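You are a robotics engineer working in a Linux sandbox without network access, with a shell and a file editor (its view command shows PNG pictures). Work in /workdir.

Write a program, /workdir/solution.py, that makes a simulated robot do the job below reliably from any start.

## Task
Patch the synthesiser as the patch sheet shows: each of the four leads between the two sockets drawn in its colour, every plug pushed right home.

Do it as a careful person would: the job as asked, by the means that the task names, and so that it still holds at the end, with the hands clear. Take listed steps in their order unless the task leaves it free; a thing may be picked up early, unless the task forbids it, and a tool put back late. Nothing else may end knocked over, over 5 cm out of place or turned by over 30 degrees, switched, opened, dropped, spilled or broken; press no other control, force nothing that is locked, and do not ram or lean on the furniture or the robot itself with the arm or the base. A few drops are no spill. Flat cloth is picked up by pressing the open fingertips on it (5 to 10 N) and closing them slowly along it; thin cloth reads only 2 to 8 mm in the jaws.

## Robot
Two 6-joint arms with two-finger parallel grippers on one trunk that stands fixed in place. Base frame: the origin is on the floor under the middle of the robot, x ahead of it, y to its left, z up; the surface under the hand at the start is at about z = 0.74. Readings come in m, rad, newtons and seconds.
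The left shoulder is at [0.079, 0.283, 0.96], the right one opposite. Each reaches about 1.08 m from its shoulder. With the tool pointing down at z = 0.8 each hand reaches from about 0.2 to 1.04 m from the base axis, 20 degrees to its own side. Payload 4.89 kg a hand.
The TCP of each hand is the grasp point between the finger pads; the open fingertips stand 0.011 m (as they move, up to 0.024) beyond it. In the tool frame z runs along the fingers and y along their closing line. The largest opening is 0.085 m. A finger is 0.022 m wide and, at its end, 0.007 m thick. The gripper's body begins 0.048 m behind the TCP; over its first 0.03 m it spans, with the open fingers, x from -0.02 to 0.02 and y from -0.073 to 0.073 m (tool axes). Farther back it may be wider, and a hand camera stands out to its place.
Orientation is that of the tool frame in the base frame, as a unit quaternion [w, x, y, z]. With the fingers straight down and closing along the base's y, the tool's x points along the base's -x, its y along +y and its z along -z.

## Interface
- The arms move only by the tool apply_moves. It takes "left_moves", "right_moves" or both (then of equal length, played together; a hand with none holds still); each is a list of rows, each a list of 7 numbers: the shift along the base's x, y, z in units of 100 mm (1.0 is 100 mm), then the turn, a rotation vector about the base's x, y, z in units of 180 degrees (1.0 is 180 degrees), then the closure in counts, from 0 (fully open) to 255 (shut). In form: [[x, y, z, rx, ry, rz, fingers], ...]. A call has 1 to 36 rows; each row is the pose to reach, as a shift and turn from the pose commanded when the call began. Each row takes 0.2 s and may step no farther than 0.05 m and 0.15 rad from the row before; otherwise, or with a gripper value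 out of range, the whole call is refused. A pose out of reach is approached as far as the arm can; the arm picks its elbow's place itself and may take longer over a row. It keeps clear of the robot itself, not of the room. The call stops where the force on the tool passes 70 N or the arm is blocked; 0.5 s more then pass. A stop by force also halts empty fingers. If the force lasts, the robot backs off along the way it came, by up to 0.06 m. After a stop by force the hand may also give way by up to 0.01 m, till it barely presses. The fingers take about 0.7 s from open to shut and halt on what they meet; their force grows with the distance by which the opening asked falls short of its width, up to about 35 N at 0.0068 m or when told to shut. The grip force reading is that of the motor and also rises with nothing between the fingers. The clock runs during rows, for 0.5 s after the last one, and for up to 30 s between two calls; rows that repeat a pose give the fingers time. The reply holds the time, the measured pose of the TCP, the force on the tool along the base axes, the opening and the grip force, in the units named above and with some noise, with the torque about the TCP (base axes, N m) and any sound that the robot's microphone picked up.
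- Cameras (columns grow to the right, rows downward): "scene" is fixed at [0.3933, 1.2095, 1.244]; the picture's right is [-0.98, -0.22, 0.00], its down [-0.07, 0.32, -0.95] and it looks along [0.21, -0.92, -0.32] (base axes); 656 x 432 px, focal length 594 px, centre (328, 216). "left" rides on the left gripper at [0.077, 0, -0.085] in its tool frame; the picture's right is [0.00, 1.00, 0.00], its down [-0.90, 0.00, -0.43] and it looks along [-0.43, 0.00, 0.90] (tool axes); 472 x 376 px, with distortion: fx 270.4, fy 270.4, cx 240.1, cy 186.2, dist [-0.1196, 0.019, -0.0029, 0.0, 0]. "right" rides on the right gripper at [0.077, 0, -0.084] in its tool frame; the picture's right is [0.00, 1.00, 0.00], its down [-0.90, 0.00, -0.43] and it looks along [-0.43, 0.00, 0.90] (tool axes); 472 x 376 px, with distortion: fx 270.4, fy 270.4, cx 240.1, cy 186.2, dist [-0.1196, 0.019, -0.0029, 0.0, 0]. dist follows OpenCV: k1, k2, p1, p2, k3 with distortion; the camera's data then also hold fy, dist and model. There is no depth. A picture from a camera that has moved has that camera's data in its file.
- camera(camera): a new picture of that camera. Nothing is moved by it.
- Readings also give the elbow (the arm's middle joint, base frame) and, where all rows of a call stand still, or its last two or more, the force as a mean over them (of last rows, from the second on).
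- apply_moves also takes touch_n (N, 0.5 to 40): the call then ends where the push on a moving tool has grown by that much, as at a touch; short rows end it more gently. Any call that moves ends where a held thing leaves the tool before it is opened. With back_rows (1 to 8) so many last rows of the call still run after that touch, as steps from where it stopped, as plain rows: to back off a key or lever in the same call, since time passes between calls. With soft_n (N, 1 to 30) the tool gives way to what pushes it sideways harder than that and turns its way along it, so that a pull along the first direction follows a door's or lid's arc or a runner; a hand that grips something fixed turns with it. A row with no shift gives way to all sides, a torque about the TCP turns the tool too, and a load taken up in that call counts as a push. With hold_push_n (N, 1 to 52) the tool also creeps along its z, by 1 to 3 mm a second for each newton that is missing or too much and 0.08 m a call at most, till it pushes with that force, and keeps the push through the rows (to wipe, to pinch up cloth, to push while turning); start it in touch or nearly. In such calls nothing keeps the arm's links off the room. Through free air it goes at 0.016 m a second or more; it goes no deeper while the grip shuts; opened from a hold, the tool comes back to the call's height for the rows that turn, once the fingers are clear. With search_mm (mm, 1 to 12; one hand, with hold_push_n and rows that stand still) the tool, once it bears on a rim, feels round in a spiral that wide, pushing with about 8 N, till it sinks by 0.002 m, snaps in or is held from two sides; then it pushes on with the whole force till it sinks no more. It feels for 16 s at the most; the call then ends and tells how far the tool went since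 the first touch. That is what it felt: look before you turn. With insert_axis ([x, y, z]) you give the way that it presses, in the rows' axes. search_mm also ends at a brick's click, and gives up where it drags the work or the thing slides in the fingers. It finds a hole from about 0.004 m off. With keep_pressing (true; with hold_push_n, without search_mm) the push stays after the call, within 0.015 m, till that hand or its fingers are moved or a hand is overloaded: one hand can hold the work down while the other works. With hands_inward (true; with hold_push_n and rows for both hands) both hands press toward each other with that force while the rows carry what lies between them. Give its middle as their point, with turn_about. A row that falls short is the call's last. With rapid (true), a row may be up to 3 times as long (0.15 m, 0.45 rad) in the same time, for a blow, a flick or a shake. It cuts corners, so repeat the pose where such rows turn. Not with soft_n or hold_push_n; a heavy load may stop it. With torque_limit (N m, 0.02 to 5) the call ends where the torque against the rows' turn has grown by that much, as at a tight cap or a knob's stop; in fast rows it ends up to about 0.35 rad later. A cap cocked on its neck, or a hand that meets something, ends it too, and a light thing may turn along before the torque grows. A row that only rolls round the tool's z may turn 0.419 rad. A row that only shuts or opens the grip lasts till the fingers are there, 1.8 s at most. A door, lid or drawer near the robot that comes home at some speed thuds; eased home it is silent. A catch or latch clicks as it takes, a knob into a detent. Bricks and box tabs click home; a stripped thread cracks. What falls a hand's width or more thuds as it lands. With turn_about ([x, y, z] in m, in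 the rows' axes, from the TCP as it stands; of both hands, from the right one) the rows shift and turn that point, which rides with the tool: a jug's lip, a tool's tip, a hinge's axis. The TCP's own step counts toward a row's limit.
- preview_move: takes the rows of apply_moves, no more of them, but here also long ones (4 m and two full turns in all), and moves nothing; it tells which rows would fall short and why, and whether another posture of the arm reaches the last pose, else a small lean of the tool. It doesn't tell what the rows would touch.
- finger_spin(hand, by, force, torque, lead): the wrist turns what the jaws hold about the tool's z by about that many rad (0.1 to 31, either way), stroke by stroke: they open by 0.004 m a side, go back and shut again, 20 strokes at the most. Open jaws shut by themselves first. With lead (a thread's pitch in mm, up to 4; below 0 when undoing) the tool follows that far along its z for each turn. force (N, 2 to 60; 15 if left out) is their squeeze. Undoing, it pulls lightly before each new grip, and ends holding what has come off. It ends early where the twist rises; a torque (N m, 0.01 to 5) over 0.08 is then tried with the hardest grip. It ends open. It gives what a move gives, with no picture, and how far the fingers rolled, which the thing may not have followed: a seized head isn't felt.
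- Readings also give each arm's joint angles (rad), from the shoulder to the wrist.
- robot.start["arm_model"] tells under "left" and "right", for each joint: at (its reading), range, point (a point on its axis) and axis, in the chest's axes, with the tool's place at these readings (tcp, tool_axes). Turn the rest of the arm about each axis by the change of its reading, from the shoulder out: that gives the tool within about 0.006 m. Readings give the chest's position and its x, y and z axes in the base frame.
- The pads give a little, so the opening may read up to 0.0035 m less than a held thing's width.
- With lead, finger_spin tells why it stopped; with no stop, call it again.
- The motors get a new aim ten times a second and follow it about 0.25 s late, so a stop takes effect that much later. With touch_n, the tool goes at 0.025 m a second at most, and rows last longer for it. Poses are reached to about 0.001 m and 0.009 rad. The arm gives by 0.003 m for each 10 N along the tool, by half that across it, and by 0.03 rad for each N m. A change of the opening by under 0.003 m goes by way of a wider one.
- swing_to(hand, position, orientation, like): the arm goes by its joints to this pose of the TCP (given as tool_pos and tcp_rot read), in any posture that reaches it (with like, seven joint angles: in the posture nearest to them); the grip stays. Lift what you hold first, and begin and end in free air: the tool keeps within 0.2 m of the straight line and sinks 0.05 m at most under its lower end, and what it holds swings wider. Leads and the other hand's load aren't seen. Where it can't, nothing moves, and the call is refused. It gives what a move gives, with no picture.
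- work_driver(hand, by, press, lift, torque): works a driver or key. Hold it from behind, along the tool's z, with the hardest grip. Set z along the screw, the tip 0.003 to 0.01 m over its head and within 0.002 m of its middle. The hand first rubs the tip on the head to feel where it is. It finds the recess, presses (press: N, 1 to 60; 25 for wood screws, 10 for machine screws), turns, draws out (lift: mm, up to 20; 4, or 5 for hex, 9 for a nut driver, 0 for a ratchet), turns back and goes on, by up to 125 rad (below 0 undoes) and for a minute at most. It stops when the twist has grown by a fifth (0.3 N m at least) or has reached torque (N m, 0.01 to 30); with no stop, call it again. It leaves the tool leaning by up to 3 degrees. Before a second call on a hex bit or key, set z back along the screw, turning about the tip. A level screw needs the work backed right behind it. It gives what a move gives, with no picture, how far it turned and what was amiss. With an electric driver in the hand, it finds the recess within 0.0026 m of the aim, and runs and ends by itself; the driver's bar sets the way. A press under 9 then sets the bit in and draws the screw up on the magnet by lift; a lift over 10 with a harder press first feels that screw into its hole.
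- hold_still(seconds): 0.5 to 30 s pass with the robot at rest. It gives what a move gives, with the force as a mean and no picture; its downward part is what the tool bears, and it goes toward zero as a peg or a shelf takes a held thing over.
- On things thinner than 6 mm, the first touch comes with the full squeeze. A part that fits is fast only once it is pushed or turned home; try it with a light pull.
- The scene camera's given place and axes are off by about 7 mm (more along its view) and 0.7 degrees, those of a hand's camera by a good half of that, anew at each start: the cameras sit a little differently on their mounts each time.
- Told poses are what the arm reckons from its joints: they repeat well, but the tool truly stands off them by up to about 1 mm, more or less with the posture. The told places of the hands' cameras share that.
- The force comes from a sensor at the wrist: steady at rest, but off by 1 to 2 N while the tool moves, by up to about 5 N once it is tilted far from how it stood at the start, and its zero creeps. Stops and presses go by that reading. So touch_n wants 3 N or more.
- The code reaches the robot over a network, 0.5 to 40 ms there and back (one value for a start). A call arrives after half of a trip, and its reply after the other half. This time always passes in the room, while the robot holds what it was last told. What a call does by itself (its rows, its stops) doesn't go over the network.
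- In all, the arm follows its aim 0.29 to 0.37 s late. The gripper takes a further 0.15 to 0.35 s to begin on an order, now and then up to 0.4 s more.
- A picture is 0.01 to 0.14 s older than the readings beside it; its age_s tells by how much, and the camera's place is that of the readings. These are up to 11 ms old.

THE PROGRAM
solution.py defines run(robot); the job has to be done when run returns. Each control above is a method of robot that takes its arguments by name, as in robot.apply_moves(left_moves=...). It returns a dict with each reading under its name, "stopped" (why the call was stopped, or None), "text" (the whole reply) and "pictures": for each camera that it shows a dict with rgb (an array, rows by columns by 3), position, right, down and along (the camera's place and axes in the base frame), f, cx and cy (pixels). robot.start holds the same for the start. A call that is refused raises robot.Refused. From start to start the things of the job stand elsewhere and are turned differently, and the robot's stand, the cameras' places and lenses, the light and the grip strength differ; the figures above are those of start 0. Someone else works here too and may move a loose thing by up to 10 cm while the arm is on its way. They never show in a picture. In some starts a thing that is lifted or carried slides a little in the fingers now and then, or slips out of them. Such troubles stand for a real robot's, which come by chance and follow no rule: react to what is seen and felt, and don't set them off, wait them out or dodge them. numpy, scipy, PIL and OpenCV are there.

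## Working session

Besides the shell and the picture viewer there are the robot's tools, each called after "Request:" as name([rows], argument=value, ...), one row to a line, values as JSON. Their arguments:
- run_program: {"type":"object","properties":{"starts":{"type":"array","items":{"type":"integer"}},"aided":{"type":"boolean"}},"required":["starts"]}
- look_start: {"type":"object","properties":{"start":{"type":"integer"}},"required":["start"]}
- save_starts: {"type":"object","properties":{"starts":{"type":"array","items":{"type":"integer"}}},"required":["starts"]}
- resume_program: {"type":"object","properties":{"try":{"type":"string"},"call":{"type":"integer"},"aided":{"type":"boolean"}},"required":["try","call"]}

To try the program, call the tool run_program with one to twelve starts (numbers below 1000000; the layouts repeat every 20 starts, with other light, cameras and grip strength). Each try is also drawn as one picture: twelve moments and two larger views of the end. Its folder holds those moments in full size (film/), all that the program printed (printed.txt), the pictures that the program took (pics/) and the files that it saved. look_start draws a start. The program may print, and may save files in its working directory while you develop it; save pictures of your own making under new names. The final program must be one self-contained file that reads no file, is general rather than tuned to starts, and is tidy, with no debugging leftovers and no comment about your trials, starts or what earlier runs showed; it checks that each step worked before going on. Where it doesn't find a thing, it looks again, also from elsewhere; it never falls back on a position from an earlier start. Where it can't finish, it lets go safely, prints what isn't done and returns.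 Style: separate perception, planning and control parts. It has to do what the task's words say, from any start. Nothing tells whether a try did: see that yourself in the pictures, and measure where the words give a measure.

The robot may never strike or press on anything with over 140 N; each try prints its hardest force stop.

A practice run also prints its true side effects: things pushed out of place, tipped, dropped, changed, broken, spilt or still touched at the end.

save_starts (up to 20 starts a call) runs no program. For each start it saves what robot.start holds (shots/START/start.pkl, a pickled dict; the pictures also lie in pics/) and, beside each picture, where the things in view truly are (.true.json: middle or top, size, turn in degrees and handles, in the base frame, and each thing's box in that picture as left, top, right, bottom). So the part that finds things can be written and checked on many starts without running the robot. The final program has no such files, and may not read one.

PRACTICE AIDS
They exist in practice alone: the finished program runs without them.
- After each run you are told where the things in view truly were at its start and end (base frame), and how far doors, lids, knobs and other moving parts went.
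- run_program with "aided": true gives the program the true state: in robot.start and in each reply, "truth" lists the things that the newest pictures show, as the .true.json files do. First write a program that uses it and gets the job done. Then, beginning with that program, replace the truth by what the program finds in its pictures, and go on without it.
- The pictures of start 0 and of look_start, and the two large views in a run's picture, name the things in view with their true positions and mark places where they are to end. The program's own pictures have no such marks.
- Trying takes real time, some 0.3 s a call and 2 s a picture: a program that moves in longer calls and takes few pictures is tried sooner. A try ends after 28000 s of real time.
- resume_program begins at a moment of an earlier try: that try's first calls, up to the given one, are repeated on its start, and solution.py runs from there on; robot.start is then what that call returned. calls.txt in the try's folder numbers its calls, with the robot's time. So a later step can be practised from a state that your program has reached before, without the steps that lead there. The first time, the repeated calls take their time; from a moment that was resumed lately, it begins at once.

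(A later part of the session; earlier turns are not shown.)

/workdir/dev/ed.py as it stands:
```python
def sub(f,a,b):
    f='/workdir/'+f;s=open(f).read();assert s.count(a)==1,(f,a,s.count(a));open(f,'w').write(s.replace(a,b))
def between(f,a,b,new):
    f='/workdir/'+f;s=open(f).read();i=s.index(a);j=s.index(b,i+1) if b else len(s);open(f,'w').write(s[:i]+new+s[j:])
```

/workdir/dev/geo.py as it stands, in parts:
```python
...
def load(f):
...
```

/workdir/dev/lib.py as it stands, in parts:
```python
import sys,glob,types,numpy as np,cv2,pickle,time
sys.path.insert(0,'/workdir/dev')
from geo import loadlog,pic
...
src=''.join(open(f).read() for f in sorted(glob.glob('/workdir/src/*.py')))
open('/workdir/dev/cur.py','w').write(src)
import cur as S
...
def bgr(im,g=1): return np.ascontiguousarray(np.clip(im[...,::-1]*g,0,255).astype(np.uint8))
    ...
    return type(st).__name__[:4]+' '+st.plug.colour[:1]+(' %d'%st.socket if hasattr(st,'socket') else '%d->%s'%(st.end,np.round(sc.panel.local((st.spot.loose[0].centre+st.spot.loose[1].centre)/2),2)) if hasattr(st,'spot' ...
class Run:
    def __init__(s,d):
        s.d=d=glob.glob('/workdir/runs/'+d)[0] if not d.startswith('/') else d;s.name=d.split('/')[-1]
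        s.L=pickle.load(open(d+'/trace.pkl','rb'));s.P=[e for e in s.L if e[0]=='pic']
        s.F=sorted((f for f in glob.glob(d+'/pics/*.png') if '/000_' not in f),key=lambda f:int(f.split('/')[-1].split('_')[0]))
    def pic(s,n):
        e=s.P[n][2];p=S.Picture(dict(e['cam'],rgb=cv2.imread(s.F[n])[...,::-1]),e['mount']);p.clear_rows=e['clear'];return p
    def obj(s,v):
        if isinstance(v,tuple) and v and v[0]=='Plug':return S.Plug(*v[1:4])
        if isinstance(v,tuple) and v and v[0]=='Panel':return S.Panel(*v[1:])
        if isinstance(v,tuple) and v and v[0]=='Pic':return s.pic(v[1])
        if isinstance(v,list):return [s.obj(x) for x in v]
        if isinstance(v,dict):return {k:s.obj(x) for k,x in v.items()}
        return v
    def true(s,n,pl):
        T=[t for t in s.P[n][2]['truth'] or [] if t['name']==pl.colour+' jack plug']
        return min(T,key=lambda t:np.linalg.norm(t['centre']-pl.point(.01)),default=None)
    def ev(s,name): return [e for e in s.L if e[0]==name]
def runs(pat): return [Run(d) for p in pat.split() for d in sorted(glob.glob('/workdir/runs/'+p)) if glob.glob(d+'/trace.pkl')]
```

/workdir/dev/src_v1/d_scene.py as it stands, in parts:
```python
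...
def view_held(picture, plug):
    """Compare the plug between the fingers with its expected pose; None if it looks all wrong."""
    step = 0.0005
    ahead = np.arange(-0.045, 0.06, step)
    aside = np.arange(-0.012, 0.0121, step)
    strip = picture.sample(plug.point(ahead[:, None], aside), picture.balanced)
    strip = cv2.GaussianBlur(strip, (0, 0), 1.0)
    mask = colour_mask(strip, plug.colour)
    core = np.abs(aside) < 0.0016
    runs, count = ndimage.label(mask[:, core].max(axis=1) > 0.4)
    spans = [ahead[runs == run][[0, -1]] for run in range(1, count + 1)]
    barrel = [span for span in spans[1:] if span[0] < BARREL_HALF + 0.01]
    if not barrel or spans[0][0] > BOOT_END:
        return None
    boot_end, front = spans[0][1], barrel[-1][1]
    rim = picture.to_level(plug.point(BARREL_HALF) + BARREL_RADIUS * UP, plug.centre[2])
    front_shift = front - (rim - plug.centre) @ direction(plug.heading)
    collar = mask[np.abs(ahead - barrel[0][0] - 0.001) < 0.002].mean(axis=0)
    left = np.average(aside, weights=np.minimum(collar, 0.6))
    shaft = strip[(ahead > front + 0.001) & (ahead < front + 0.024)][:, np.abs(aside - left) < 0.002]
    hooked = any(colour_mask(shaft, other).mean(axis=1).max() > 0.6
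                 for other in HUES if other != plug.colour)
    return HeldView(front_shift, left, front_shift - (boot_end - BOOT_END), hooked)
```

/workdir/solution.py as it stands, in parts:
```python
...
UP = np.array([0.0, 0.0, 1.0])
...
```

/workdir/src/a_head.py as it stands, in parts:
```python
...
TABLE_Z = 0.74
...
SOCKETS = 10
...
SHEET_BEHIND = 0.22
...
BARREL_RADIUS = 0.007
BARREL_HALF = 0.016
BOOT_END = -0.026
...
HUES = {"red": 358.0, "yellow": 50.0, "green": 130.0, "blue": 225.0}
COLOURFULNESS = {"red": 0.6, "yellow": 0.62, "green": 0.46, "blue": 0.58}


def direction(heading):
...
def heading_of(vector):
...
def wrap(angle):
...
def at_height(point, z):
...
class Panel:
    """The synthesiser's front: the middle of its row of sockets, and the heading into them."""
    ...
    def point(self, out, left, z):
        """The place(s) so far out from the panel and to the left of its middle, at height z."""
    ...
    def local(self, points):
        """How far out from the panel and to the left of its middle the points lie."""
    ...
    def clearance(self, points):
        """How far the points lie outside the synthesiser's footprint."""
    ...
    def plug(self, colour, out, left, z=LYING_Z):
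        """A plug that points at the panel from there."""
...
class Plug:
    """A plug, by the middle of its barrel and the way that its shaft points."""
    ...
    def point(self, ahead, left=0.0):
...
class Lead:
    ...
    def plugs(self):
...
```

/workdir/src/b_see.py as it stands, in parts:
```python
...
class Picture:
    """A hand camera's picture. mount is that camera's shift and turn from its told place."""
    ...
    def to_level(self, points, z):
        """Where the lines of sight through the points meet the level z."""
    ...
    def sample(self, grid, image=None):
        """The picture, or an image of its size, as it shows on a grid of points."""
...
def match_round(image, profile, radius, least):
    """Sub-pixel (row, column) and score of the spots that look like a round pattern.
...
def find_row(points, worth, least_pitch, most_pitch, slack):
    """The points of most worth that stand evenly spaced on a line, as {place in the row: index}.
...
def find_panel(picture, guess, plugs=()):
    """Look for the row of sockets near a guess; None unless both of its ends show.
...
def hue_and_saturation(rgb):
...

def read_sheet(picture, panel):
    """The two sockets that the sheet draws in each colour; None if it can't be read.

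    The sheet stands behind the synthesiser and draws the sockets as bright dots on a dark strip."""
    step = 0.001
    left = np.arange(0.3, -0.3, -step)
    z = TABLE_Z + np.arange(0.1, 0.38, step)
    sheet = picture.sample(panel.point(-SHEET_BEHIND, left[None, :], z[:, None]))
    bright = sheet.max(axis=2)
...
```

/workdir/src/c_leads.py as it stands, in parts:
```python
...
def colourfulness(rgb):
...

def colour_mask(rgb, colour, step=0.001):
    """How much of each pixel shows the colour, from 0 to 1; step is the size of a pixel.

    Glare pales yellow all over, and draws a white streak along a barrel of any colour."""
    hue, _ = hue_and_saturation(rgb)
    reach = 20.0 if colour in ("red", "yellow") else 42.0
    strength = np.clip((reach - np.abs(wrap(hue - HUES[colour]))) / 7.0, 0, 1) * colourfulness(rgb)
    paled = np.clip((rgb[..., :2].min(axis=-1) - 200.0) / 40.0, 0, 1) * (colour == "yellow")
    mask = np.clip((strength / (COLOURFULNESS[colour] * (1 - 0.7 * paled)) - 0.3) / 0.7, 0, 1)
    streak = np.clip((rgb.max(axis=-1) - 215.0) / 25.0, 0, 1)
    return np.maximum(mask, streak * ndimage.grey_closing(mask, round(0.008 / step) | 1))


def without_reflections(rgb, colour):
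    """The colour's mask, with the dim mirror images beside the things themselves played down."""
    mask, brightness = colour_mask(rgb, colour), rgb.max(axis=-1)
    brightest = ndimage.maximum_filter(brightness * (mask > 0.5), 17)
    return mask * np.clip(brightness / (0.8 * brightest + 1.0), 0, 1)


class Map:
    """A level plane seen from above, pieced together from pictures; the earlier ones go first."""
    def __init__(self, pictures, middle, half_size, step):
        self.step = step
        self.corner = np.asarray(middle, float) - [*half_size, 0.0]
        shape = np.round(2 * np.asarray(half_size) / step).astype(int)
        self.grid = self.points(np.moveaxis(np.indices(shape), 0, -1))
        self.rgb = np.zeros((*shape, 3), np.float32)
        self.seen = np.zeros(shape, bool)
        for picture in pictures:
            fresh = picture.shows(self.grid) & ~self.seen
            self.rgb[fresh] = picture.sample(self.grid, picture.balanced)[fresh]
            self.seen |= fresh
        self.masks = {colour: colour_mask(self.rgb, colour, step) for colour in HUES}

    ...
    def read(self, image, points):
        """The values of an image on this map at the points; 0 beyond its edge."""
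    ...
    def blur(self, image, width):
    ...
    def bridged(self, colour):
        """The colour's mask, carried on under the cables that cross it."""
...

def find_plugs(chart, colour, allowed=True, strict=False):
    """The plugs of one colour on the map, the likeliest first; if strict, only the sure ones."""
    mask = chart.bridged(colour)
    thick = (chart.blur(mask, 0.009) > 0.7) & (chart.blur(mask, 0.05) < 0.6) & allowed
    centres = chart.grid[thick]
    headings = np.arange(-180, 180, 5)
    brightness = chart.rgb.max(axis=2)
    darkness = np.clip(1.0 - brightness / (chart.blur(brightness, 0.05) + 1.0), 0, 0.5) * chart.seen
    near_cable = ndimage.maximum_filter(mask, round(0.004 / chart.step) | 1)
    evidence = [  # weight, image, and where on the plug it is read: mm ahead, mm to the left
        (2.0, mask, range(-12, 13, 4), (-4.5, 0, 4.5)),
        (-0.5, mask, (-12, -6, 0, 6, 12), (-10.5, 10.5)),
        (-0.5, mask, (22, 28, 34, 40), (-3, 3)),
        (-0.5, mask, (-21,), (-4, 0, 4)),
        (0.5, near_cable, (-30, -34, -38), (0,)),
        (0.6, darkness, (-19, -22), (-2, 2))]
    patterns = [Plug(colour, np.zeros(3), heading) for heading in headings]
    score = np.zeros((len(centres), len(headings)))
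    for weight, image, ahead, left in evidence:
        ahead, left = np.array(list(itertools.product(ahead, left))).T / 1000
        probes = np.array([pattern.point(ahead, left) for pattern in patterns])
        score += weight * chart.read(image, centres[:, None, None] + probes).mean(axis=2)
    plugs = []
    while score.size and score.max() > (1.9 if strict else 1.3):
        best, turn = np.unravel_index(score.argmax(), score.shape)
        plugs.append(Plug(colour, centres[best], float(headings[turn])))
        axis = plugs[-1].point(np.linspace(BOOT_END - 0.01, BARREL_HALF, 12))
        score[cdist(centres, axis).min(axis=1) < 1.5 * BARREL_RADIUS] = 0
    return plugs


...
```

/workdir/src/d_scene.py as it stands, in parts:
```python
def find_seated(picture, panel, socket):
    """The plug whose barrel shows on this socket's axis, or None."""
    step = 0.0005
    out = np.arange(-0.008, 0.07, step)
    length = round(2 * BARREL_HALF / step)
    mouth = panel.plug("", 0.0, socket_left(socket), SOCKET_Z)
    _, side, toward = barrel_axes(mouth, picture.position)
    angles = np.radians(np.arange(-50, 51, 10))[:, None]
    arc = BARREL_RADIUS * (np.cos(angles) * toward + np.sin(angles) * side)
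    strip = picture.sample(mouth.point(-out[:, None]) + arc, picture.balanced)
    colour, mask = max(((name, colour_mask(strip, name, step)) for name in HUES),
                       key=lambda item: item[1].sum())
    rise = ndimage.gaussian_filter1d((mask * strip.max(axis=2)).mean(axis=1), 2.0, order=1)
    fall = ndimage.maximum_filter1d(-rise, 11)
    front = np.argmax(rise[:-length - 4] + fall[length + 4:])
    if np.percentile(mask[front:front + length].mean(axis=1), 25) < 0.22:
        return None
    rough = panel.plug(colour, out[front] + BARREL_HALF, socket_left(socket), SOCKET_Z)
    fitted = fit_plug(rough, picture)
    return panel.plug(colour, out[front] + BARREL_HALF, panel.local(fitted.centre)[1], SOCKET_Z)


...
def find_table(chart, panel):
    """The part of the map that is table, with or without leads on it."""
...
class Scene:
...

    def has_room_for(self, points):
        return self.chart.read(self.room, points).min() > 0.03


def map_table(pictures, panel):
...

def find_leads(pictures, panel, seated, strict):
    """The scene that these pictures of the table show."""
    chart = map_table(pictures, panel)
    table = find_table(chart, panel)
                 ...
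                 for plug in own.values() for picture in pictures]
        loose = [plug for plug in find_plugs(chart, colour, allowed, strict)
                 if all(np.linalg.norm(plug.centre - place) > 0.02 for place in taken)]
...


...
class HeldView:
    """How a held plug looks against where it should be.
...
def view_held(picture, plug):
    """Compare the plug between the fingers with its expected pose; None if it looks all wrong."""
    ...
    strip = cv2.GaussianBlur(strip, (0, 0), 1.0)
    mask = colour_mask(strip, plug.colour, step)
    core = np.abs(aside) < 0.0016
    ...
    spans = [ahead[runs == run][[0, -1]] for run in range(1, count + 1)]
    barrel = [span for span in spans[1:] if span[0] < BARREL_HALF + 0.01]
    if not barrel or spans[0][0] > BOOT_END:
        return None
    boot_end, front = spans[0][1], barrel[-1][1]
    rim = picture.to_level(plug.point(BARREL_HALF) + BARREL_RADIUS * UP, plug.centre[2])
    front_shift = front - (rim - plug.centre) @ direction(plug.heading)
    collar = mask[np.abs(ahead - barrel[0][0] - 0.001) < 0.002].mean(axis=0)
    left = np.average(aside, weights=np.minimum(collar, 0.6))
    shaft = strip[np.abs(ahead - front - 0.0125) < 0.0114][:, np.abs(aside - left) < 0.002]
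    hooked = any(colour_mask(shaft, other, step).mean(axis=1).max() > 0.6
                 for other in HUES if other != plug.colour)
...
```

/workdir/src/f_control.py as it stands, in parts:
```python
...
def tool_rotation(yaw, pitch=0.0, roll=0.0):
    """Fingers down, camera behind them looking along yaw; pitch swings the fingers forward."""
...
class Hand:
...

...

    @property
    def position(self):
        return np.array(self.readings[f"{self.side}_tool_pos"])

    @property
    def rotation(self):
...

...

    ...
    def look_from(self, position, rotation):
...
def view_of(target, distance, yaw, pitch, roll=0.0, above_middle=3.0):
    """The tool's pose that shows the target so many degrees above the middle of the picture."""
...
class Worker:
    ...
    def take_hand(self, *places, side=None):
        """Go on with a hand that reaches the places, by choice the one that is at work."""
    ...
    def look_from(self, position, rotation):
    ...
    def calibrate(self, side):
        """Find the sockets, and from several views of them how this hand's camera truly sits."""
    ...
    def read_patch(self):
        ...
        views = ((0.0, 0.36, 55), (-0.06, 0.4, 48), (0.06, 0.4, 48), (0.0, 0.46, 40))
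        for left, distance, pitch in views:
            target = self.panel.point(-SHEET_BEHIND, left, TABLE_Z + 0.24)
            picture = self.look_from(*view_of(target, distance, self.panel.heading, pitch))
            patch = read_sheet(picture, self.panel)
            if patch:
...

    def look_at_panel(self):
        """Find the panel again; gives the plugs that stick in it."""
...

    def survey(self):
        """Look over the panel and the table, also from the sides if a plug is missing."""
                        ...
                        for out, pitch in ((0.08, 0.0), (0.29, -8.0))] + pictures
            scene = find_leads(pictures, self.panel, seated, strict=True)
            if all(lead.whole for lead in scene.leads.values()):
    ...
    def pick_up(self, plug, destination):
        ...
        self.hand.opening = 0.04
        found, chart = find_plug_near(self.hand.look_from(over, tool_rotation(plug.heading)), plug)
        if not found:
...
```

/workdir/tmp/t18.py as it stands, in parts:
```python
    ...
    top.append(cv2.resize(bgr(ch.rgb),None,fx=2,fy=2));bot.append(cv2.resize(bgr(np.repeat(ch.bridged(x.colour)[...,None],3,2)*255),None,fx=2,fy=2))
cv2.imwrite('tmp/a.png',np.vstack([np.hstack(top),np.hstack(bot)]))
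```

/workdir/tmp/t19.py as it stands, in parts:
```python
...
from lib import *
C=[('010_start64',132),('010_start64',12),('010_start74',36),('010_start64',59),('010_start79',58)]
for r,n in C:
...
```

```bash
cd /workdir && cat > dev/raw.py <<'E'
from lib import *
import json,os
class Raw:
    """An untraced run: pictures with mounts recalibrated from its first eight."""
    def __init__(s,d):
        s.name=d;s.F=sorted((f for f in glob.glob('/workdir/runs/'+d+'/pics/*.png') if '/000_' not in f),key=lambda f:int(f.split('/')[-1].split('_')[0]))
        s.J=[json.load(open(f[:-3]+'json')) for f in s.F];s.m={'left':np.zeros(6),'right':np.zeros(6)}
        c='/workdir/tmp/cal_%s.pkl'%d
        if os.path.exists(c):s.m,p=pickle.load(open(c,'rb'));s.panel=S.Panel(*p);return
        for k,side in enumerate(s.m):
            P=[s.pic(4*k+i) for i in range(4)]
            s.m[side],s.panel=S.calibrate(P,S.find_panel(P[0],S.Panel(.76,0,0) if k==0 else s.panel))
        pickle.dump((s.m,(s.panel.x,s.panel.y,s.panel.heading)),open(c,'wb'))
    def pic(s,n):
        p=S.Picture(dict(s.J[n],rgb=cv2.imread(s.F[n])[...,::-1]),s.m['left' if 'left' in s.F[n] else 'right']);p.clear_rows=236;return p
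    def tool(s,n):
        j=s.J[n];a=np.radians(25.5);z=np.cos(a)*np.array(j['along'])-np.sin(a)*np.array(j['down']);y=np.array(j['right']);x=np.cross(y,z)
        return np.array(j['position'])-.077*x+.085*z,S.heading_of(-x),np.degrees(np.arccos(-z[2]))
    def kind(s,n):
        p,h,t=s.tool(n)
        return 'cal' if n<8 else 'sheet' if t>37 else 'panel' if t>12 else 'held' if p[2]<.81 else 'near' if p[2]<.9 else 'hang' if p[2]>1.1 else 'survey'
E
cat > tmp/e.py <<'E'
import sys;sys.path.insert(0,'/workdir/dev')
from ed import *
between('src/c_leads.py','def colour_mask','def without_reflections','''def glare(rgb, step):
    """How far each pixel is on the way from the brightness of its surroundings to white."""
    brightness = rgb.max(axis=-1)
    around = cv2.medianBlur(brightness.astype(np.uint8), round(0.06 / step) | 1).astype(np.float32)
    return np.clip((brightness - around) / np.maximum(255.0 - around, 45.0), 0, 1)


def colour_mask(rgb, colour, step=0.001):
    """How much of each pixel shows the colour, from 0 to 1; step is the size of a pixel.

    Glare washes a colour out, so glare right beside the colour counts as that colour."""
    hue, _ = hue_and_saturation(rgb)
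    reach = 20.0 if colour in ("red", "yellow") else 42.0
    match = np.clip((reach - np.abs(wrap(hue - HUES[colour]))) / 7.0, 0, 1)
    vivid = colourfulness(rgb) / COLOURFULNESS[colour]
    own, foreign = match * vivid, (1 - match) * vivid
    beside = np.clip(5 * ndimage.maximum_filter(own, round(0.009 / step) | 1) - 1.5, 0, 1)
    washed = glare(rgb, step) * beside * np.clip(2 - 5 * foreign, 0, 1)
    return np.clip((np.hypot(own, washed) - 0.3) / 0.7, 0, 1)


''')
sub('dev/lib.py',"rgb=cv2.imread(s.F[n])[...,::-1]),e['mount'])","rgb=aug(cv2.imread(s.F[n])[...,::-1])),e['mount'])")
sub('dev/lib.py',"class Run:","import os\nGAIN=float(os.environ.get('GAIN',1))\ndef aug(im): return im if GAIN==1 else np.clip(im*GAIN,0,255)\nclass Run:")
E
cp src/c_leads.py tmp/c_leads_old.py; python tmp/e.py; cat > tmp/t21.py <<'E'
import sys;sys.path.insert(0,'/workdir/dev')
from raw import *
top=[];bot=[]
def add(ch,c):
    z=lambda im:cv2.resize(im,(150,150));top.append(z(bgr(ch.rgb)));bot.append(z(bgr(np.repeat(ch.bridged(c)[...,None],3,2)*255)))
for r,n in [('010_start64',132),('010_start64',12),('010_start74',36),('010_start64',59)]:
  R=Run(r)
  for e in R.ev('find_plug_near'):
    if e[1][0][1]==n:p,x=R.obj(e[1]);add(S.Map([p],x.centre,(.05,.05),.001),x.colour)
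R=Raw('013_start90847')
for n in(-4,-6):add(S.Map([R.pic(n)],np.array([.74,.375,.747]),(.06,.06),.0015),'blue')
R=Raw('013_start615914');K=[R.kind(n) for n in range(len(R.F))];H=[n for n,k in enumerate(K) if k=='held'];print(H,''.join(k[0] for k in K))
add(S.Map([R.pic(H[3]+2)],R.panel.point(.08,.17,.747),(.07,.07),.0015),'yellow')
add(S.Map([R.pic(H[3]+4)],R.panel.point(.08,.17,.747),(.07,.07),.0015),'yellow')
p,h,_=R.tool(H[9]-1);add(S.Map([R.pic(H[9]-1)],S.at_height(p-.05*S.direction(h),.747),(.05,.05),.001),'yellow')
cv2.imwrite('tmp/a.png',np.vstack([np.hstack(top),np.hstack(bot)]))
E
python tmp/t21.py
```

```text
[18, 23, 33, 38, 54, 61, 77, 84, 98, 103, 108, 113, 123, 128] ccccccccspssnhpssnhpssnhpssnhpssnhpssnhpsssssspssssssnhpssssnhpsssssspssssssnhpssssnhpsssssspssssnhpssnhpssnhpssnhpssnhpssnhpssnhpss/workdir/dev/raw.py:18: RuntimeWarning: invalid value encountered in arccos
  return np.array(j['position'])-.077*x+.085*z,S.heading_of(-x),np.degrees(np.arccos(-z[2]))
```

View /workdir/tmp/a.png

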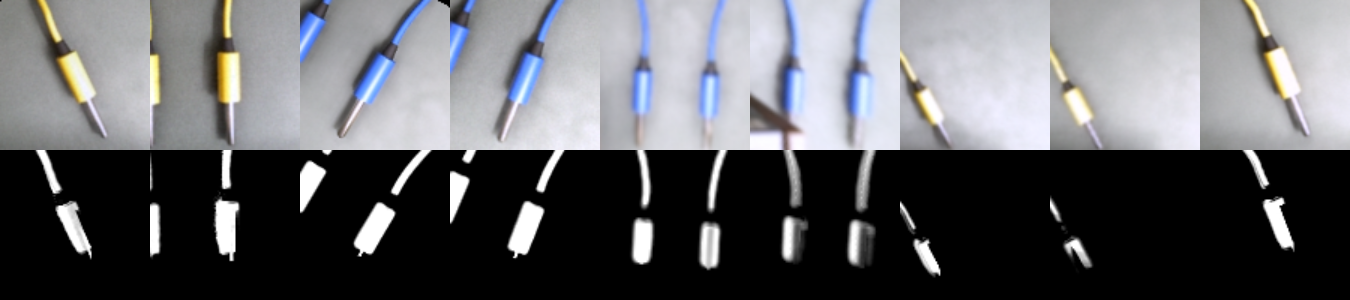

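```bash
cd /workdir && cat > tmp/e.py <<'E'
import sys;sys.path.insert(0,'/workdir/dev')
from ed import *
f='src/c_leads.py'
between(f,'    beside = np.clip(5','def without_reflections','''    beside = np.clip(8 * ndimage.maximum_filter(own, round(0.012 / step) | 1) - 1.2, 0, 1)
    washed = glare(rgb, step) * beside * np.clip(2 - 5 * foreign, 0, 1)
    broad = ndimage.grey_opening(np.hypot(own, washed), round(0.004 / step) | 1)
    return np.clip((np.maximum(own, broad) - 0.3) / 0.7, 0, 1)


''')
between(f,'def find_plugs','    centres = ','''def find_plugs(chart, colour, allowed=True, least=PLUG_SCORES[-1]):
    """The plugs of one colour on the map that reach the least score, the likeliest first."""
    mask = chart.bridged(colour)
    thick = (chart.blur(mask, 0.009) > 0.45) & (chart.blur(mask, 0.05) < 0.6) & allowed
''')
sub(f,'(-0.5, mask, (-21,), (-4, 0, 4)),','(-0.8, chart.masks[colour], (-21,), (-3, 0, 3)),')
sub(f,'(0.6, darkness,','(1.2, darkness,')
sub(f,'> (1.9 if strict else 1.3)','> least')
sub('src/a_head.py','''"blue": 0.58}
''','''"blue": 0.58}
PLUG_SCORES = (2.2, 1.85, 1.5)  # what a sure, a likely and a doubtful plug score at least
''')
sub('src/d_scene.py','def find_leads(pictures, panel, seated, strict):','def find_leads(pictures, panel, seated, least_score):')
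sub('src/d_scene.py','allowed, strict)','allowed, least_score)')
sub('src/d_scene.py','''    def has_room_for(''','''    @property
    def plugs_missing(self):
        return sum(max(2 - len(lead.plugs), 0) for lead in self.leads.values())

    def has_room_for(''')
between('src/f_control.py','    def survey','    @property\n    def held_plug','''    def table_views(self):
        """Sets of pictures of the table: from the middle, then also from either side."""
        pictures = []
        for left in (0.0, 0.27, -0.27):
            pictures = [self.look_from(self.panel.point(out, left, TABLE_Z + 0.295),
                                       tool_rotation(self.panel.heading, pitch))
                        for out, pitch in ((0.08, 0.0), (0.29, -8.0))] + pictures
            yield pictures

    def survey(self):
        """Look over the panel and the table. Plugs that stay unclear from all sides come last."""
        seated = self.look_at_panel()
        scenes = []
        for score, views in zip(PLUG_SCORES, itertools.tee(self.table_views(), len(PLUG_SCORES))):
            for pictures in views:
                scenes.append(find_leads(pictures, self.panel, seated, score))
                if not scenes[-1].plugs_missing:
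                    return scenes[-1]
        return min(scenes, key=lambda scene: scene.plugs_missing)

''')
f='src/b_see.py'
between(f,'def read_sheet','','''def ink_colours(sheet, dots, radius):
    """The colours of the sheet's filled dots, by socket; the unused sockets are drawn as rings."""
    rows, columns = dots.T
    around = sheet[max(rows.min() - 5 * radius, 0):rows.max() + 5 * radius, columns[0]:columns[-1]]
    paper = np.percentile(around.reshape(-1, 3), 85, axis=0)
    inks = cv2.blur(sheet, (radius, radius))[rows, columns] / paper
    hue, saturation = (value[0] for value in hue_and_saturation(inks[None]))
    bright = cv2.blur(sheet.max(axis=2), (3, 3))
    fill = (ndimage.minimum_filter(bright, 3) / (ndimage.maximum_filter(bright, radius) + 1.0))
    filled = np.argsort(-saturation - fill[rows, columns])[:2 * len(HUES)]
    hue[saturation < 0.15] = HUES["yellow"]  # the ink that strong light turns white
    return {int(index): min(HUES, key=lambda name: abs(wrap(hue[index] - HUES[name])))
            for index in sorted(filled)}


def read_sheet(picture, panel):
    """The two sockets that the sheet draws in each colour; None if it can't be read.

    The sheet stands behind the synthesiser and draws the sockets as bright dots on a dark strip."""
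    step = 0.001
    left = np.arange(0.3, -0.3, -step)
    z = TABLE_Z + np.arange(0.1, 0.38, step)
    sheet = picture.sample(panel.point(-SHEET_BEHIND, left[None, :], z[:, None]))
    for radius in (9, 7, 11):
        spots = match_round(sheet.max(axis=2), lambda r: r < radius, radius + 4, 0.55)
        spots = spots[np.argsort(spots[:, 1])]
        row = find_row(spots[:, :2], spots[:, 2] ** 2, 2.6 * radius, 5.5 * radius, radius)
        dots = spots[list(row.values())]
        if len(dots) < SOCKETS or dots[:, 2].min() < 0.64:
            continue
        inks = ink_colours(sheet, np.round(dots[:, :2]).astype(int), radius)
        patch = {colour: [socket for socket in inks if inks[socket] == colour] for colour in HUES}
        if all(len(sockets) == 2 for sockets in patch.values()):
            return patch
    return None


''')
sub(f,'fill = (ndimage.minimum_filter(bright, 3) / (ndimage.maximum_filter(bright, radius) + 1.0))','fill = ndimage.minimum_filter(bright, 3) / (ndimage.maximum_filter(bright, radius) + 1.0)')
between('src/f_control.py','        for left, distance, pitch in views:','            patch = read_sheet','''        for (left, distance, pitch), side in itertools.product(views, ("right", "left")):
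            self.take_hand(side=side)
            target = self.panel.point(-SHEET_BEHIND, left, TABLE_Z + 0.24)
            picture = self.hand.look_from(*view_of(target, distance, self.panel.heading, pitch))
''')
sub('dev/raw.py','np.arccos(-z[2])','np.arccos(min(1,-z[2]))')
sub('dev/raw.py','rgb=cv2.imread(s.F[n])[...,::-1])','rgb=aug(cv2.imread(s.F[n])[...,::-1]))')
E
python tmp/e.py && cat > tmp/t22.py <<'E'
import sys;sys.path.insert(0,'/workdir/dev')
import lib
from raw import *
W={'red':[2,4],'yellow':[0,5],'green':[7,9],'blue':[6,8]}
R=[Raw(d.split('/')[-1]) for p in('009','010','012','013') for d in sorted(glob.glob('/workdir/runs/%s_*'%p))]
print(collections.Counter(r.F[8][-9:] for r in R)) if (collections:=__import__('collections')) else 0
for g in(1,.6,1.25,1.5,1.8):
    lib.GAIN=g;o=[(r.name[9:],S.read_sheet(r.pic(8),r.panel)) for r in R]
    print(g,len(o),'none',[n for n,p in o if not p],'wrong',[(n,p) for n,p in o if p and p!=W][:3])
E
cat > tmp/t12.py <<'E'
import sys;sys.path.insert(0,'/workdir/dev')
from lib import *
import inspect
s=inspect.getsource(S.find_plugs).replace('plugs.append(Plug(','SC.append(score.max());plugs.append(Plug(').replace('def find_plugs','def fp')
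S.SC=[];exec(s,S.__dict__)
A=[];O=[]
for R in runs(sys.argv[1]):
    for e in R.ev('find_leads')[::int(sys.argv[2])]:
        P,q,seated=R.obj(e[1])[:3]
        if len(P)>2:continue
        ch=S.map_table(P,q);al=S.find_table(ch,q)&(q.clearance(ch.grid)>.004);n=e[1][0][0][1]
        for c in S.HUES:
            own=[p for p in seated.values() if p.colour==c];k=2-len(own)
            if not k:continue
            S.SC.clear();pl=S.fp(ch,c,al,1.0);sh=[x.to_level(p.centre,S.LYING_Z) for p in own for x in P]
            T=[np.array(t['centre']) for m in(n,n+1) for t in R.P[m][2]['truth'] if t['name']==c+' jack plug' and t['centre'][2]<.765]
            L=[(sc,p,min([np.linalg.norm((t-p.point(.01))[:2]) for t in T],default=1)) for sc,p in zip(S.SC,pl) if all(np.linalg.norm(p.centre-x)>.02 for x in sh)]
            tr=[sc for sc,p,d in L if d<.008]+[0,0];fa=[(sc,q.local(p.centre).round(2).tolist()) for sc,p,d in L if d>=.008]+[(0,0)]
            A.append((tr[k-1],fa[0][0]));O.append((round(tr[k-1]-fa[0][0],2),R.name[9:],n,c[0],round(tr[k-1],2),round(fa[0][0],2),fa[0][1]))
A=np.array(A);print(GAIN,len(A),'true',np.percentile(A[:,0],[0,1,5,50]).round(2),'false',np.percentile(A[:,1],[50,95,99,100]).round(2))
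print(str(sorted(O,key=lambda o:o[0])[:7]).replace('np.float64',''));print(str(sorted(O,key=lambda o:-o[5])[:4]).replace('np.float64',''))
E
(python tmp/t22.py 2>&1 | tail | cut -c1-500; python tmp/t16.py '009_* 010_*' 2>&1 | tail -9 | cut -c1-600) & python tmp/t12.py '009_* 010_*' 2 > tmp/o12.txt 2>&1; wait; tail -5 tmp/o12.txt | cut -c1-700
```

```text
Counter({'right.png': 44})
1 44 none [] wrong []
0.6 44 none [] wrong []
1.25 44 none [] wrong []
1.5 44 none ['515'] wrong []
1.8 44 none ['515'] wrong []
red 86 [0.2 0.1 0.1] [0.6 0.8 0.4] [1.6 2.1 1.4]
yellow 80 [ 0.5 -0.1  0.2] [0.6 0.7 0.8] [1.5 2.3 2.5]
green 48 [-0.   0.3  0. ] [0.7 0.7 0.6] [1.7 1.9 1.7]
blue 68 [ 0.3  0.1 -0.1] [0.7 0.7 0.5] [2.1 1.7 1.4]
green 40 [ 0.2  0.3 -1.2  0. ] [0.6 0.4 0.4 0. ] [1.4 1.1 2.  0. ]
yellow 51 [ 0.8  0.1 -0.8  0. ] [0.8 0.6 0.7 0. ] [2.8 1.1 2.9 0. ]
blue 38 [-0.3  0.3 -1.4  0. ] [0.8 0.4 0.5 0. ] [2.3 1.  2.3 0. ]
red 38 [ 0.8  0.4 -0.8  0. ] [0.6 0.4 0.5 0. ] [2.7 1.3 2.5 0. ]
0 []
Traceback (most recent call last):
  File "/workdir/tmp/t12.py", line 4, in <module>
    s=inspect.getsource(S.find_plugs).replace('plugs.append(Plug(','SC.append(score.max());plugs.append(Plug(').replace('def find_plugs','def fp')
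                        ^^^^^^^^^^^^
AttributeError: module 'cur' has no attribute 'find_plugs'
```

```bash
cd /workdir && python - <<'E'
import sys;sys.path.insert(0,'/workdir/dev')
from ed import *
sub('dev/lib.py',"open('/workdir/dev/cur.py','w').write(src)","if open('/workdir/dev/cur.py').read()!=src:open('/workdir/dev/cur.py','w').write(src)")
import lib
E
(GAIN=1.35 python tmp/t12.py '009_* 010_*' 2 > tmp/o12b.txt 2>&1) & python tmp/t12.py '009_* 010_*' 2 > tmp/o12.txt 2>&1; wait; tail -qn 3 tmp/o12.txt tmp/o12b.txt | cut -c1-600
```

```text
1.0 401 true [2.5  2.71 2.77 3.01] false [1.72 1.98 2.33 2.41]
[((0.45), '62', 30, 'r', (2.77), (2.32), [0.3, 0.3]), ((0.5), '62', 50, 'r', (2.83), (2.33), [0.3, 0.3]), ((0.5), '78', 104, 'r', (2.86), (2.36), [0.24, 0.23]), ((0.54), '62', 40, 'r', (2.77), (2.23), [0.3, 0.3]), ((0.54), '62', 60, 'r', (2.83), (2.29), [0.3, 0.3]), ((0.6), '64', 81, 'y', (2.85), (2.25), [0.25, 0.12]), ((0.61), '74', 29, 'y', (3.02), (2.41), [0.25, 0.1])]
[((0.61), '74', 29, 'y', (3.02), (2.41), [0.25, 0.1]), ((0.61), '74', 48, 'y', (3.01), (2.41), [0.25, 0.1]), ((0.61), '74', 39, 'y', (2.99), (2.38), [0.25, 0.11]), ((0.5), '78', 104, 'r', (2.86), (2.36), [0.24, 0.23])]
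1.35 401 true [0.   2.13 2.42 2.99] false [1.71 2.02 2.37 2.49]
[((-2.22), '47', 30, 'b', 0, (2.22), [-0.01, 0.29]), ((-1.9), '64', 116, 'y', 0, (1.9), [0.13, 0.06]), ((0.18), '64', 72, 'y', (2.02), (1.84), [0.2, 0.11]), ((0.36), '68', 19, 'b', (2.27), (1.9), [0.14, 0.24]), ((0.36), '78', 80, 'r', (2.85), (2.49), [0.24, 0.23]), ((0.41), '68', 29, 'b', (2.13), (1.72), [0.14, 0.24]), ((0.45), '62', 30, 'r', (2.78), (2.32), [0.3, 0.3])]
[((0.36), '78', 80, 'r', (2.85), (2.49), [0.24, 0.23]), ((0.57), '74', 48, 'y', (3.0), (2.43), [0.25, 0.1]), ((0.59), '74', 29, 'y', (3.0), (2.42), [0.25, 0.11]), ((0.47), '78', 104, 'r', (2.85), (2.38), [0.24, 0.23])]
```

```bash
cd /workdir && python - <<'E'
import sys;sys.path.insert(0,'/workdir/dev')
from ed import *
sub('src/a_head.py','(2.2, 1.85, 1.5)','(2.5, 2.25, 1.95)')
import lib
E
cat > tmp/t23.py <<'E'
import sys;sys.path.insert(0,'/workdir/dev')
from raw import *
import inspect
s=inspect.getsource(S.find_plugs).replace('plugs.append(Plug(','SC.append(round(float(score.max()),2));plugs.append(Plug(').replace('def find_plugs','def fp')
S.SC=[];exec(s,S.__dict__)
def sv(R,n,c):
    ch=S.map_table([R.pic(n),R.pic(n+1)],R.panel);al=S.find_table(ch,R.panel)&(R.panel.clearance(ch.grid)>.004);S.SC.clear()
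    pl=S.fp(ch,c,al,1.5);print(n,[(s,R.panel.local(p.centre).round(3).tolist(),p.heading) for s,p in zip(S.SC[:3],pl)])
R=Raw('013_start90847')
for n in(-6,-4):sv(R,n,'blue')
R=Raw('013_start615914')
for n in(40,42,63,65):sv(R,n,'yellow')
for n in(33,38,61,84,103):
    p,h,_=R.tool(n);v=S.view_held(R.pic(n),S.Plug('yellow',p+.002*S.direction(h)-.0185*S.UP,h))
    print(n,v and np.round([v.ahead*1e3,v.left*1e3,v.stretch*1e3,v.hooked],1))
E
(GAIN=1.35 python tmp/t16.py '009_* 010_*' 2>&1 | tail -9 | cut -c1-600 >tmp/o16.txt) & python tmp/t23.py; python tmp/t21.py >/dev/null; wait; cat tmp/o16.txt
```

```text
-6 [(2.17, [-0.001, 0.244], 0.0), (2.11, [-0.006, 0.298], 0.0), (1.5, [0.045, 0.249], 170.0)]
-4 [(2.99, [-0.003, 0.246], 0.0), (2.57, [-0.009, 0.301], 0.0)]
40 [(2.67, [0.049, 0.128], 35.0), (2.44, [0.006, -0.023], -10.0), (1.59, [0.166, 0.007], 105.0)]
42 [(2.79, [0.049, 0.128], 25.0), (2.47, [0.004, -0.049], -15.0), (2.31, [0.005, -0.037], 10.0)]
63 [(2.58, [0.054, 0.136], 35.0), (2.46, [0.006, -0.023], -5.0), (1.58, [0.17, 0.025], 90.0)]
65 [(2.78, [0.056, 0.135], 30.0), (2.44, [0.004, -0.05], -15.0), (2.34, [0.005, -0.037], 10.0)]
33 [-0.1  0.2 -0.6  0. ]
38 [-1.2  0.1 -2.2  0. ]
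61 [-2.7  0.9 -2.7  0. ]
84 [-3.2  1.5 -2.7  0. ]
103 [ 5.9  0.3 -2.1  0. ]
red 86 [0.3 0.1 0.1] [0.6 0.8 0.5] [1.7 2.1 1.3]
yellow 80 [0.6 0.1 0.4] [0.6 0.7 1.1] [1.8 2.5 2.9]
green 48 [0.  0.3 0.1] [0.7 0.7 0.6] [1.7 1.9 1.5]
blue 68 [ 0.4  0.1 -0.1] [0.7 0.7 0.5] [2.1 1.8 1.3]
green 40 [ 0.2  0.3 -1.2  0. ] [0.6 0.4 0.4 0. ] [1.4 1.1 2.  0. ]
yellow 51 [ 1.1  0.1 -0.6  0. ] [1.7 0.7 1.6 0. ] [11.7  1.5 10.2  0. ]
blue 38 [-0.3  0.3 -1.4  0. ] [0.8 0.4 0.5 0. ] [2.3 1.  2.3 0. ]
red 38 [ 1.2  0.4 -0.5  0. ] [2.2 0.4 2.1 0. ] [13.8  1.3 12.3  0. ]
2 [('68', 54, 'held', [13.8, 0.4, 12.3, 0.0]), ('78', 38, 'held', [11.7, -0.2, 10.2, 0.0])]
```

View /workdir/tmp/a.png

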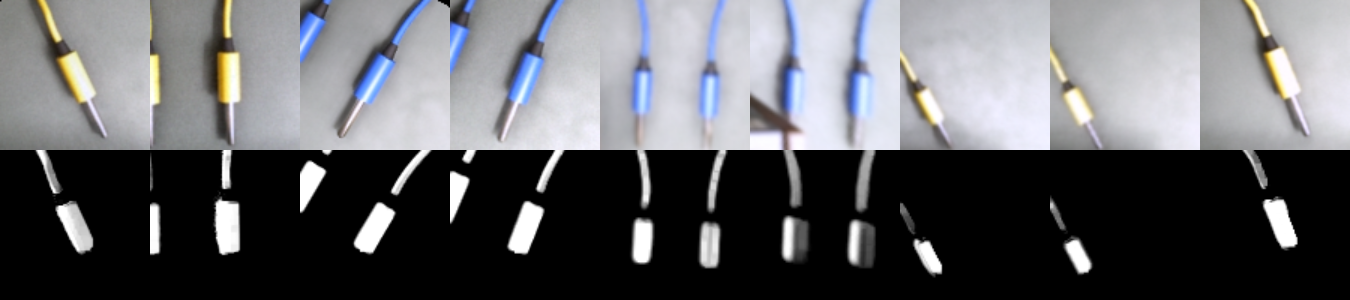

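```bash
cd /workdir && python - <<'E'
import sys;sys.path.insert(0,'/workdir/dev')
from ed import *
f='src/d_scene.py'
sub(f,'''    if not barrel or spans[0][0] > BOOT_END:
        return None
    boot_end, front = spans[0][1], barrel[-1][1]
''','''    wider_than_shaft = ahead[mask[:, np.abs(np.abs(aside) - 0.0048) < 0.0006].mean(axis=1) > 0.3]
    if not barrel or spans[0][0] > BOOT_END or not len(wider_than_shaft):
        return None
    boot_end, front = spans[0][1], min(barrel[-1][1], wider_than_shaft[-1] + 0.002)
''')
import lib
E
(GAIN=1.35 python tmp/t16.py '009_* 010_*' 2>&1 | tail -5 | cut -c1-600 >tmp/o16.txt) & python tmp/t16.py '009_* 010_*' 2>&1 | tail -5 | cut -c1-600; wait; cat tmp/o16.txt; (GAIN=0.7 python tmp/t16.py '009_* 010_*' 2>&1 | tail -1 | cut -c1-600; python tmp/t23.py | tail -5) & python tmp/t10.py '009_* 010_*' 2>&1 | tail -12 | cut -c1-60; wait
```

```text
green 40 [ 0.2  0.3 -1.2  0. ] [0.6 0.4 0.4 0. ] [1.4 1.1 2.  0. ]
yellow 51 [ 0.8  0.1 -0.8  0. ] [0.8 0.6 0.6 0. ] [2.8 1.1 2.9 0. ]
blue 38 [-0.3  0.3 -1.4  0. ] [0.8 0.4 0.5 0. ] [2.3 1.  2.3 0. ]
red 38 [ 0.8  0.4 -0.8  0. ] [0.7 0.4 0.5 0. ] [2.7 1.3 2.5 0. ]
0 []
green 40 [ 0.2  0.3 -1.2  0. ] [0.6 0.4 0.4 0. ] [1.4 1.1 2.  0. ]
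yellow 51 [ 1.1  0.1 -0.6  0. ] [1.7 0.7 1.6 0. ] [11.7  1.5 10.2  0. ]
blue 38 [-0.3  0.3 -1.4  0. ] [0.8 0.4 0.5 0. ] [2.3 1.  2.3 0. ]
red 38 [ 1.1  0.4 -0.5  0. ] [1.9 0.4 1.9 0. ] [12.3  1.3 10.8  0. ]
2 [('68', 54, 'held', [12.3, 0.4, 10.8, 0.0]), ('78', 38, 'held', [11.7, -0.2, 10.2, 0.0])]
0 []
33 [-0.1  0.2 -0.6  0. ]
38 [-1.2  0.1 -2.2  0. ]
61 [-2.7  0.9 -2.7  0. ]
84 [-3.2  1.5 -2.7  0. ]
103 [ 5.9  0.3 -2.1  0. ]
DIFF 010_start78 41 None
DIFF 010_start78 42 None
DIFF 010_start78 43 None
0 167 [-0.6 -0.4 -0.1  0.1  0.4] fit [-2.1 -1.6 -0.5 -0.3 -0
1 1 [-0.3 -0.3 -0.3 -0.3 -0.3] fit [-1.3 -1.3 -1.3 -1.3 -1.3
2 79 [-0.4 -0.2 -0.   0.2  6.9] fit [-1.3 -1.1 -0.5 -0.2  6.
4 69 [-0.6 -0.3 -0.   0.2  8.3] fit [-1.7 -0.9 -0.4 -0.1  7.
5 173 [-0.6 -0.3 -0.1  0.2  0.6] fit [-2.8 -0.7 -0.4 -0.1  0
6 84 [-0.4 -0.3 -0.1  0.2 10.8] fit [-0.9 -0.6 -0.4 -0.1  9.
7 234 [-0.6 -0.4 -0.1  0.2 11.4] fit [-6.  -0.8 -0.3  0.  11
8 95 [-0.5 -0.3 -0.   0.4  0.5] fit [-0.9 -0.7 -0.3 -0.   0.
9 246 [-0.6 -0.4 -0.1  0.2  0.3] fit [-4.  -0.6 -0.3  0.1  0
```

```bash
cd /workdir && cat > tmp/t24.py <<'E'
import sys;sys.path.insert(0,'/workdir/dev')
from lib import *
T=[]
for r,n in(('010_start68',54),('010_start78',38)):
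  R=Run(r)
  for e in R.ev('view_held'):
    if e[1][0][1]!=n:continue
    p,x=R.obj(e[1]);st=.0005
    s=cv2.GaussianBlur(p.sample(x.point(np.arange(-.045,.06,st)[:,None],np.arange(-.012,.0121,st)),p.balanced),(0,0),1.)
    T+=[bgr(s),bgr(np.repeat(S.colour_mask(s,x.colour,st)[...,None],3,2)*255)]
cv2.imwrite('tmp/a.png',cv2.resize(np.hstack(T),None,fx=2,fy=2))
E
GAIN=1.35 python tmp/t24.py
```

```text
(no output)
```

View /workdir/tmp/a.png

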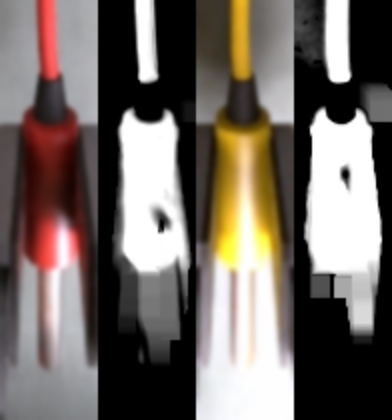

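```bash
cd /workdir && python - <<'E'
import sys;sys.path.insert(0,'/workdir/dev')
from ed import *
f='src/c_leads.py'
between(f,'def glare(','def without_reflections','''def colour_shares(rgb, colour):
    """How vividly each pixel shows the colour, and how vividly any other; 1 is a lead's own."""
    hue, _ = hue_and_saturation(rgb)
    reach = 20.0 if colour in ("red", "yellow") else 42.0
    match = np.clip((reach - np.abs(wrap(hue - HUES[colour]))) / 7.0, 0, 1)
    vivid = colourfulness(rgb) / COLOURFULNESS[colour]
    return match * vivid, (1 - match) * vivid


def as_mask(share):
    return np.clip((share - 0.3) / 0.7, 0, 1)


def colour_mask(rgb, colour):
    """How much of each pixel shows the colour, from 0 to 1."""
    return as_mask(colour_shares(rgb, colour)[0])


def glare(rgb, step):
    """How far each pixel is on the way from the brightness of its surroundings to white."""
    brightness = rgb.max(axis=-1)
    around = cv2.medianBlur(brightness.astype(np.uint8), round(0.06 / step) | 1).astype(np.float32)
    return np.clip((brightness - around) / np.maximum(255.0 - around, 45.0), 0, 1)


def mask_with_glare(rgb, colour, step=0.001):
    """The colour's mask, with the parts that glare has washed out; step is a pixel's size."""
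    own, foreign = colour_shares(rgb, colour)
    beside = np.clip(8 * ndimage.maximum_filter(own, round(0.012 / step) | 1) - 1.2, 0, 1)
    washed = glare(rgb, step) * beside * np.clip(2 - 5 * foreign, 0, 1)
    broad = ndimage.grey_opening(np.hypot(own, washed), round(0.004 / step) | 1)
    return as_mask(np.maximum(own, broad))


''')
sub(f,'mask, brightness = colour_mask(rgb, colour),','mask, brightness = mask_with_glare(rgb, colour),')
sub(f,'colour_mask(self.rgb, colour, step)','mask_with_glare(self.rgb, colour, step)')
f='src/d_scene.py'
sub(f,'''    colour, mask = max(((name, colour_mask(strip, name, step)) for name in HUES),
                       key=lambda item: item[1].sum())
''','''    colour = max(HUES, key=lambda name: colour_mask(strip, name).sum())
    mask = mask_with_glare(strip, colour, step)
''')
sub(f,'colour_mask(strip, plug.colour, step)','colour_mask(strip, plug.colour)')
sub(f,'colour_mask(shaft, other, step)','colour_mask(shaft, other)')
between(f,'    barrel = [span for','    rim = picture','''    coloured = np.percentile(mask[:, np.abs(aside) < BARREL_RADIUS - 0.0009], 85, axis=1) > 0.55
    barrel = ahead[coloured & (ahead < BARREL_HALF + 0.02)]
    if len(spans) < 2 or spans[0][0] > BOOT_END or not len(barrel):
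        return None
    boot_end, front = spans[0][1], barrel[-1]
''')
sub(f,'ahead - barrel[0][0] - 0.001','ahead - spans[1][0] - 0.001')
import lib
E
(GAIN=1.35 python tmp/t16.py '009_* 010_*' 2>&1 | tail -5 | cut -c1-600 >tmp/o16.txt) & python tmp/t16.py '009_* 010_*' 2>&1 | tail -5 | cut -c1-600; wait; cat tmp/o16.txt; GAIN=0.7 python tmp/t16.py '009_* 010_*' 2>&1 | tail -1 | cut -c1-600 & python tmp/t23.py | tail -5; wait
```

```text
green 40 [-0.4  0.3 -1.8  0. ] [0.6 0.4 0.4 0. ] [1.6 1.1 3.  0. ]
yellow 51 [ 0.   0.  -1.6  0. ] [1.3 0.6 1.1 0. ] [3.3 1.1 3.9 0. ]
blue 38 [-0.7  0.3 -1.7  0. ] [0.8 0.4 0.4 0. ] [2.4 1.  2.4 0. ]
red 38 [ 0.2  0.3 -1.4  0. ] [0.7 0.4 0.5 0. ] [2.2 1.3 3.  0. ]
3 [('41', 38, 'held', [-1.8, 0.8, -3.8, 0.0]), ('55', 38, 'held', [-2.9, -0.1, -3.9, 0.0]), ('68', 79, 'held', [-1.9, 0.4, -3.9, 0.0])]
green 40 [-0.4  0.3 -1.7  0. ] [0.5 0.4 0.4 0. ] [1.6 1.1 2.7 0. ]
yellow 51 [-0.2  0.  -1.8  0. ] [1.6 0.6 1.5 0. ] [3.9 1.1 4.9 0. ]
blue 38 [-0.7  0.3 -1.7  0. ] [0.8 0.4 0.4 0. ] [2.4 1.  2.4 0. ]
red 38 [ 0.2  0.3 -1.4  0. ] [0.6 0.4 0.5 0. ] [2.2 1.3 3.  0. ]
8 [('41', 38, 'held', [-2.8, 0.8, -4.8, 0.0]), ('55', 38, 'held', [-3.9, -0.1, -4.9, 0.0]), ('64', 70, 'held', [-2.2, -0.5, -3.7, 0.0]), ('64', 152, 'held', [-2.8, -1.1, -4.3, 0.0]), ('64', 182, 'held', [-2.7, -1.1, -4.2, 0.0]), ('68', 79, 'held', [-2.9, 0.4, -4.9, 0.0]), ('74', 56, 'held', [-3.3, -0.3, -4.3, 0.0]), ('78', 38, 'held', [-2.8, -0.5, -4.3, 0.0])]
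33 [-0.1  0.2 -0.6  0. ]
38 [-5.2 -0.1 -6.2  0. ]
61 [-5.7 -0.2 -5.7  0. ]
84 [-6.2 -0.  -5.7  0. ]
103 [ 6.9  0.3 -1.1  0. ]
3 [('41', 38, 'held', [-1.8, 0.8, -3.8, 0.0]), ('55', 38, 'held', [-2.9, -0.1, -3.9, 0.0]), ('68', 79, 'held', [-1.9, 0.4, -3.9, 0.0])]
```

```bash
cd /workdir && python - <<'E'
import sys;sys.path.insert(0,'/workdir/dev')
from ed import *
f='src/d_scene.py'
between(f,'def view_held','','''def view_held(picture, plug):
    """Compare the plug between the fingers with its expected pose; None if it looks all wrong.

    The barrel's front lies between the end of its colour and the end of the glare beside that."""
    step = 0.0005
    ahead = np.arange(-0.045, 0.06, step)
    aside = np.arange(-0.012, 0.0121, step)
    strip = picture.sample(plug.point(ahead[:, None], aside), picture.balanced)
    strip = cv2.GaussianBlur(strip, (0, 0), 1.0)
    mask = colour_mask(strip, plug.colour)
    with_glare = mask_with_glare(strip, plug.colour, step)
    runs, count = ndimage.label(with_glare[:, np.abs(aside) < 0.0016].max(axis=1) > 0.4)
    if count < 2 or ahead[runs == 1][0] > BOOT_END:
        return None
    boot_end, barrel_back = ahead[runs == 1][-1], ahead[runs == 2][0]

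    def end_of(image):
        shows = np.percentile(image[:, np.abs(aside) < 0.0061], 85, axis=1) > 0.55
        return ahead[shows & (ahead < BARREL_HALF + 0.02)].max(initial=barrel_back)

    rim = picture.to_level(plug.point(BARREL_HALF) + BARREL_RADIUS * UP, plug.centre[2])
    expected = (rim - plug.centre) @ direction(plug.heading)
    front = np.clip(expected, end_of(mask), end_of(with_glare))
    collar = mask[np.abs(ahead - barrel_back - 0.001) < 0.002].mean(axis=0)
    left = np.average(aside, weights=np.clip(collar, 1e-6, 0.6))
    shaft = strip[np.abs(ahead - front - 0.0125) < 0.0114][:, np.abs(aside - left) < 0.002]
    hooked = any(colour_mask(shaft, other).mean(axis=1).max() > 0.6
                 for other in HUES if other != plug.colour)
    return HeldView(front - expected, left, front - expected - (boot_end - BOOT_END), hooked)


''')
import lib
E
(GAIN=1.35 python tmp/t16.py '009_* 010_*' 2>&1 | tail -1 | cut -c1-600 >tmp/o16.txt) & python tmp/t16.py '009_* 010_*' 2>&1 | tail -5 | cut -c1-600; wait; cat tmp/o16.txt; GAIN=0.7 python tmp/t16.py '009_* 010_*' 2>&1 | tail -1 | cut -c1-600 & python tmp/t23.py | tail -5; wait; python tmp/t13.py '010_*' 2>&1 | tail -4 | cut -c1-300; sh dev/build.sh; awk 'length>100{print FILENAME":"FNR": "$0}' src/*.py; md5sum solution.py
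```

```text
green 40 [-0.4  0.3 -1.8  0. ] [0.6 0.4 0.4 0. ] [1.6 1.1 3.  0. ]
yellow 51 [ 0.4  0.  -1.2  0. ] [0.8 0.6 0.7 0. ] [3.3 1.1 2.9 0. ]
blue 38 [-0.6  0.3 -1.7  0. ] [0.8 0.4 0.5 0. ] [2.3 1.  2.4 0. ]
red 38 [ 0.2  0.3 -1.4  0. ] [0.6 0.4 0.5 0. ] [2.2 1.3 3.  0. ]
0 []
0 []
33 [-0.1  0.2 -0.6  0. ]
38 [-1.7 -0.1 -2.7  0. ]
61 [-3.2 -0.2 -3.2  0. ]
84 [-3.2 -0.  -2.7  0. ]
103 [ 6.9  0.3 -1.1  0. ]
0 []
009_start41 9 [-0.01  0.07  0.  ] -9 [] 34567,01,89,,,
009_start47 9 [-0.05  0.05  0.  ] 10 [] ,01234,,789,,
24
d6ef796d41960ac99e016eb332aa87a9  solution.py
```

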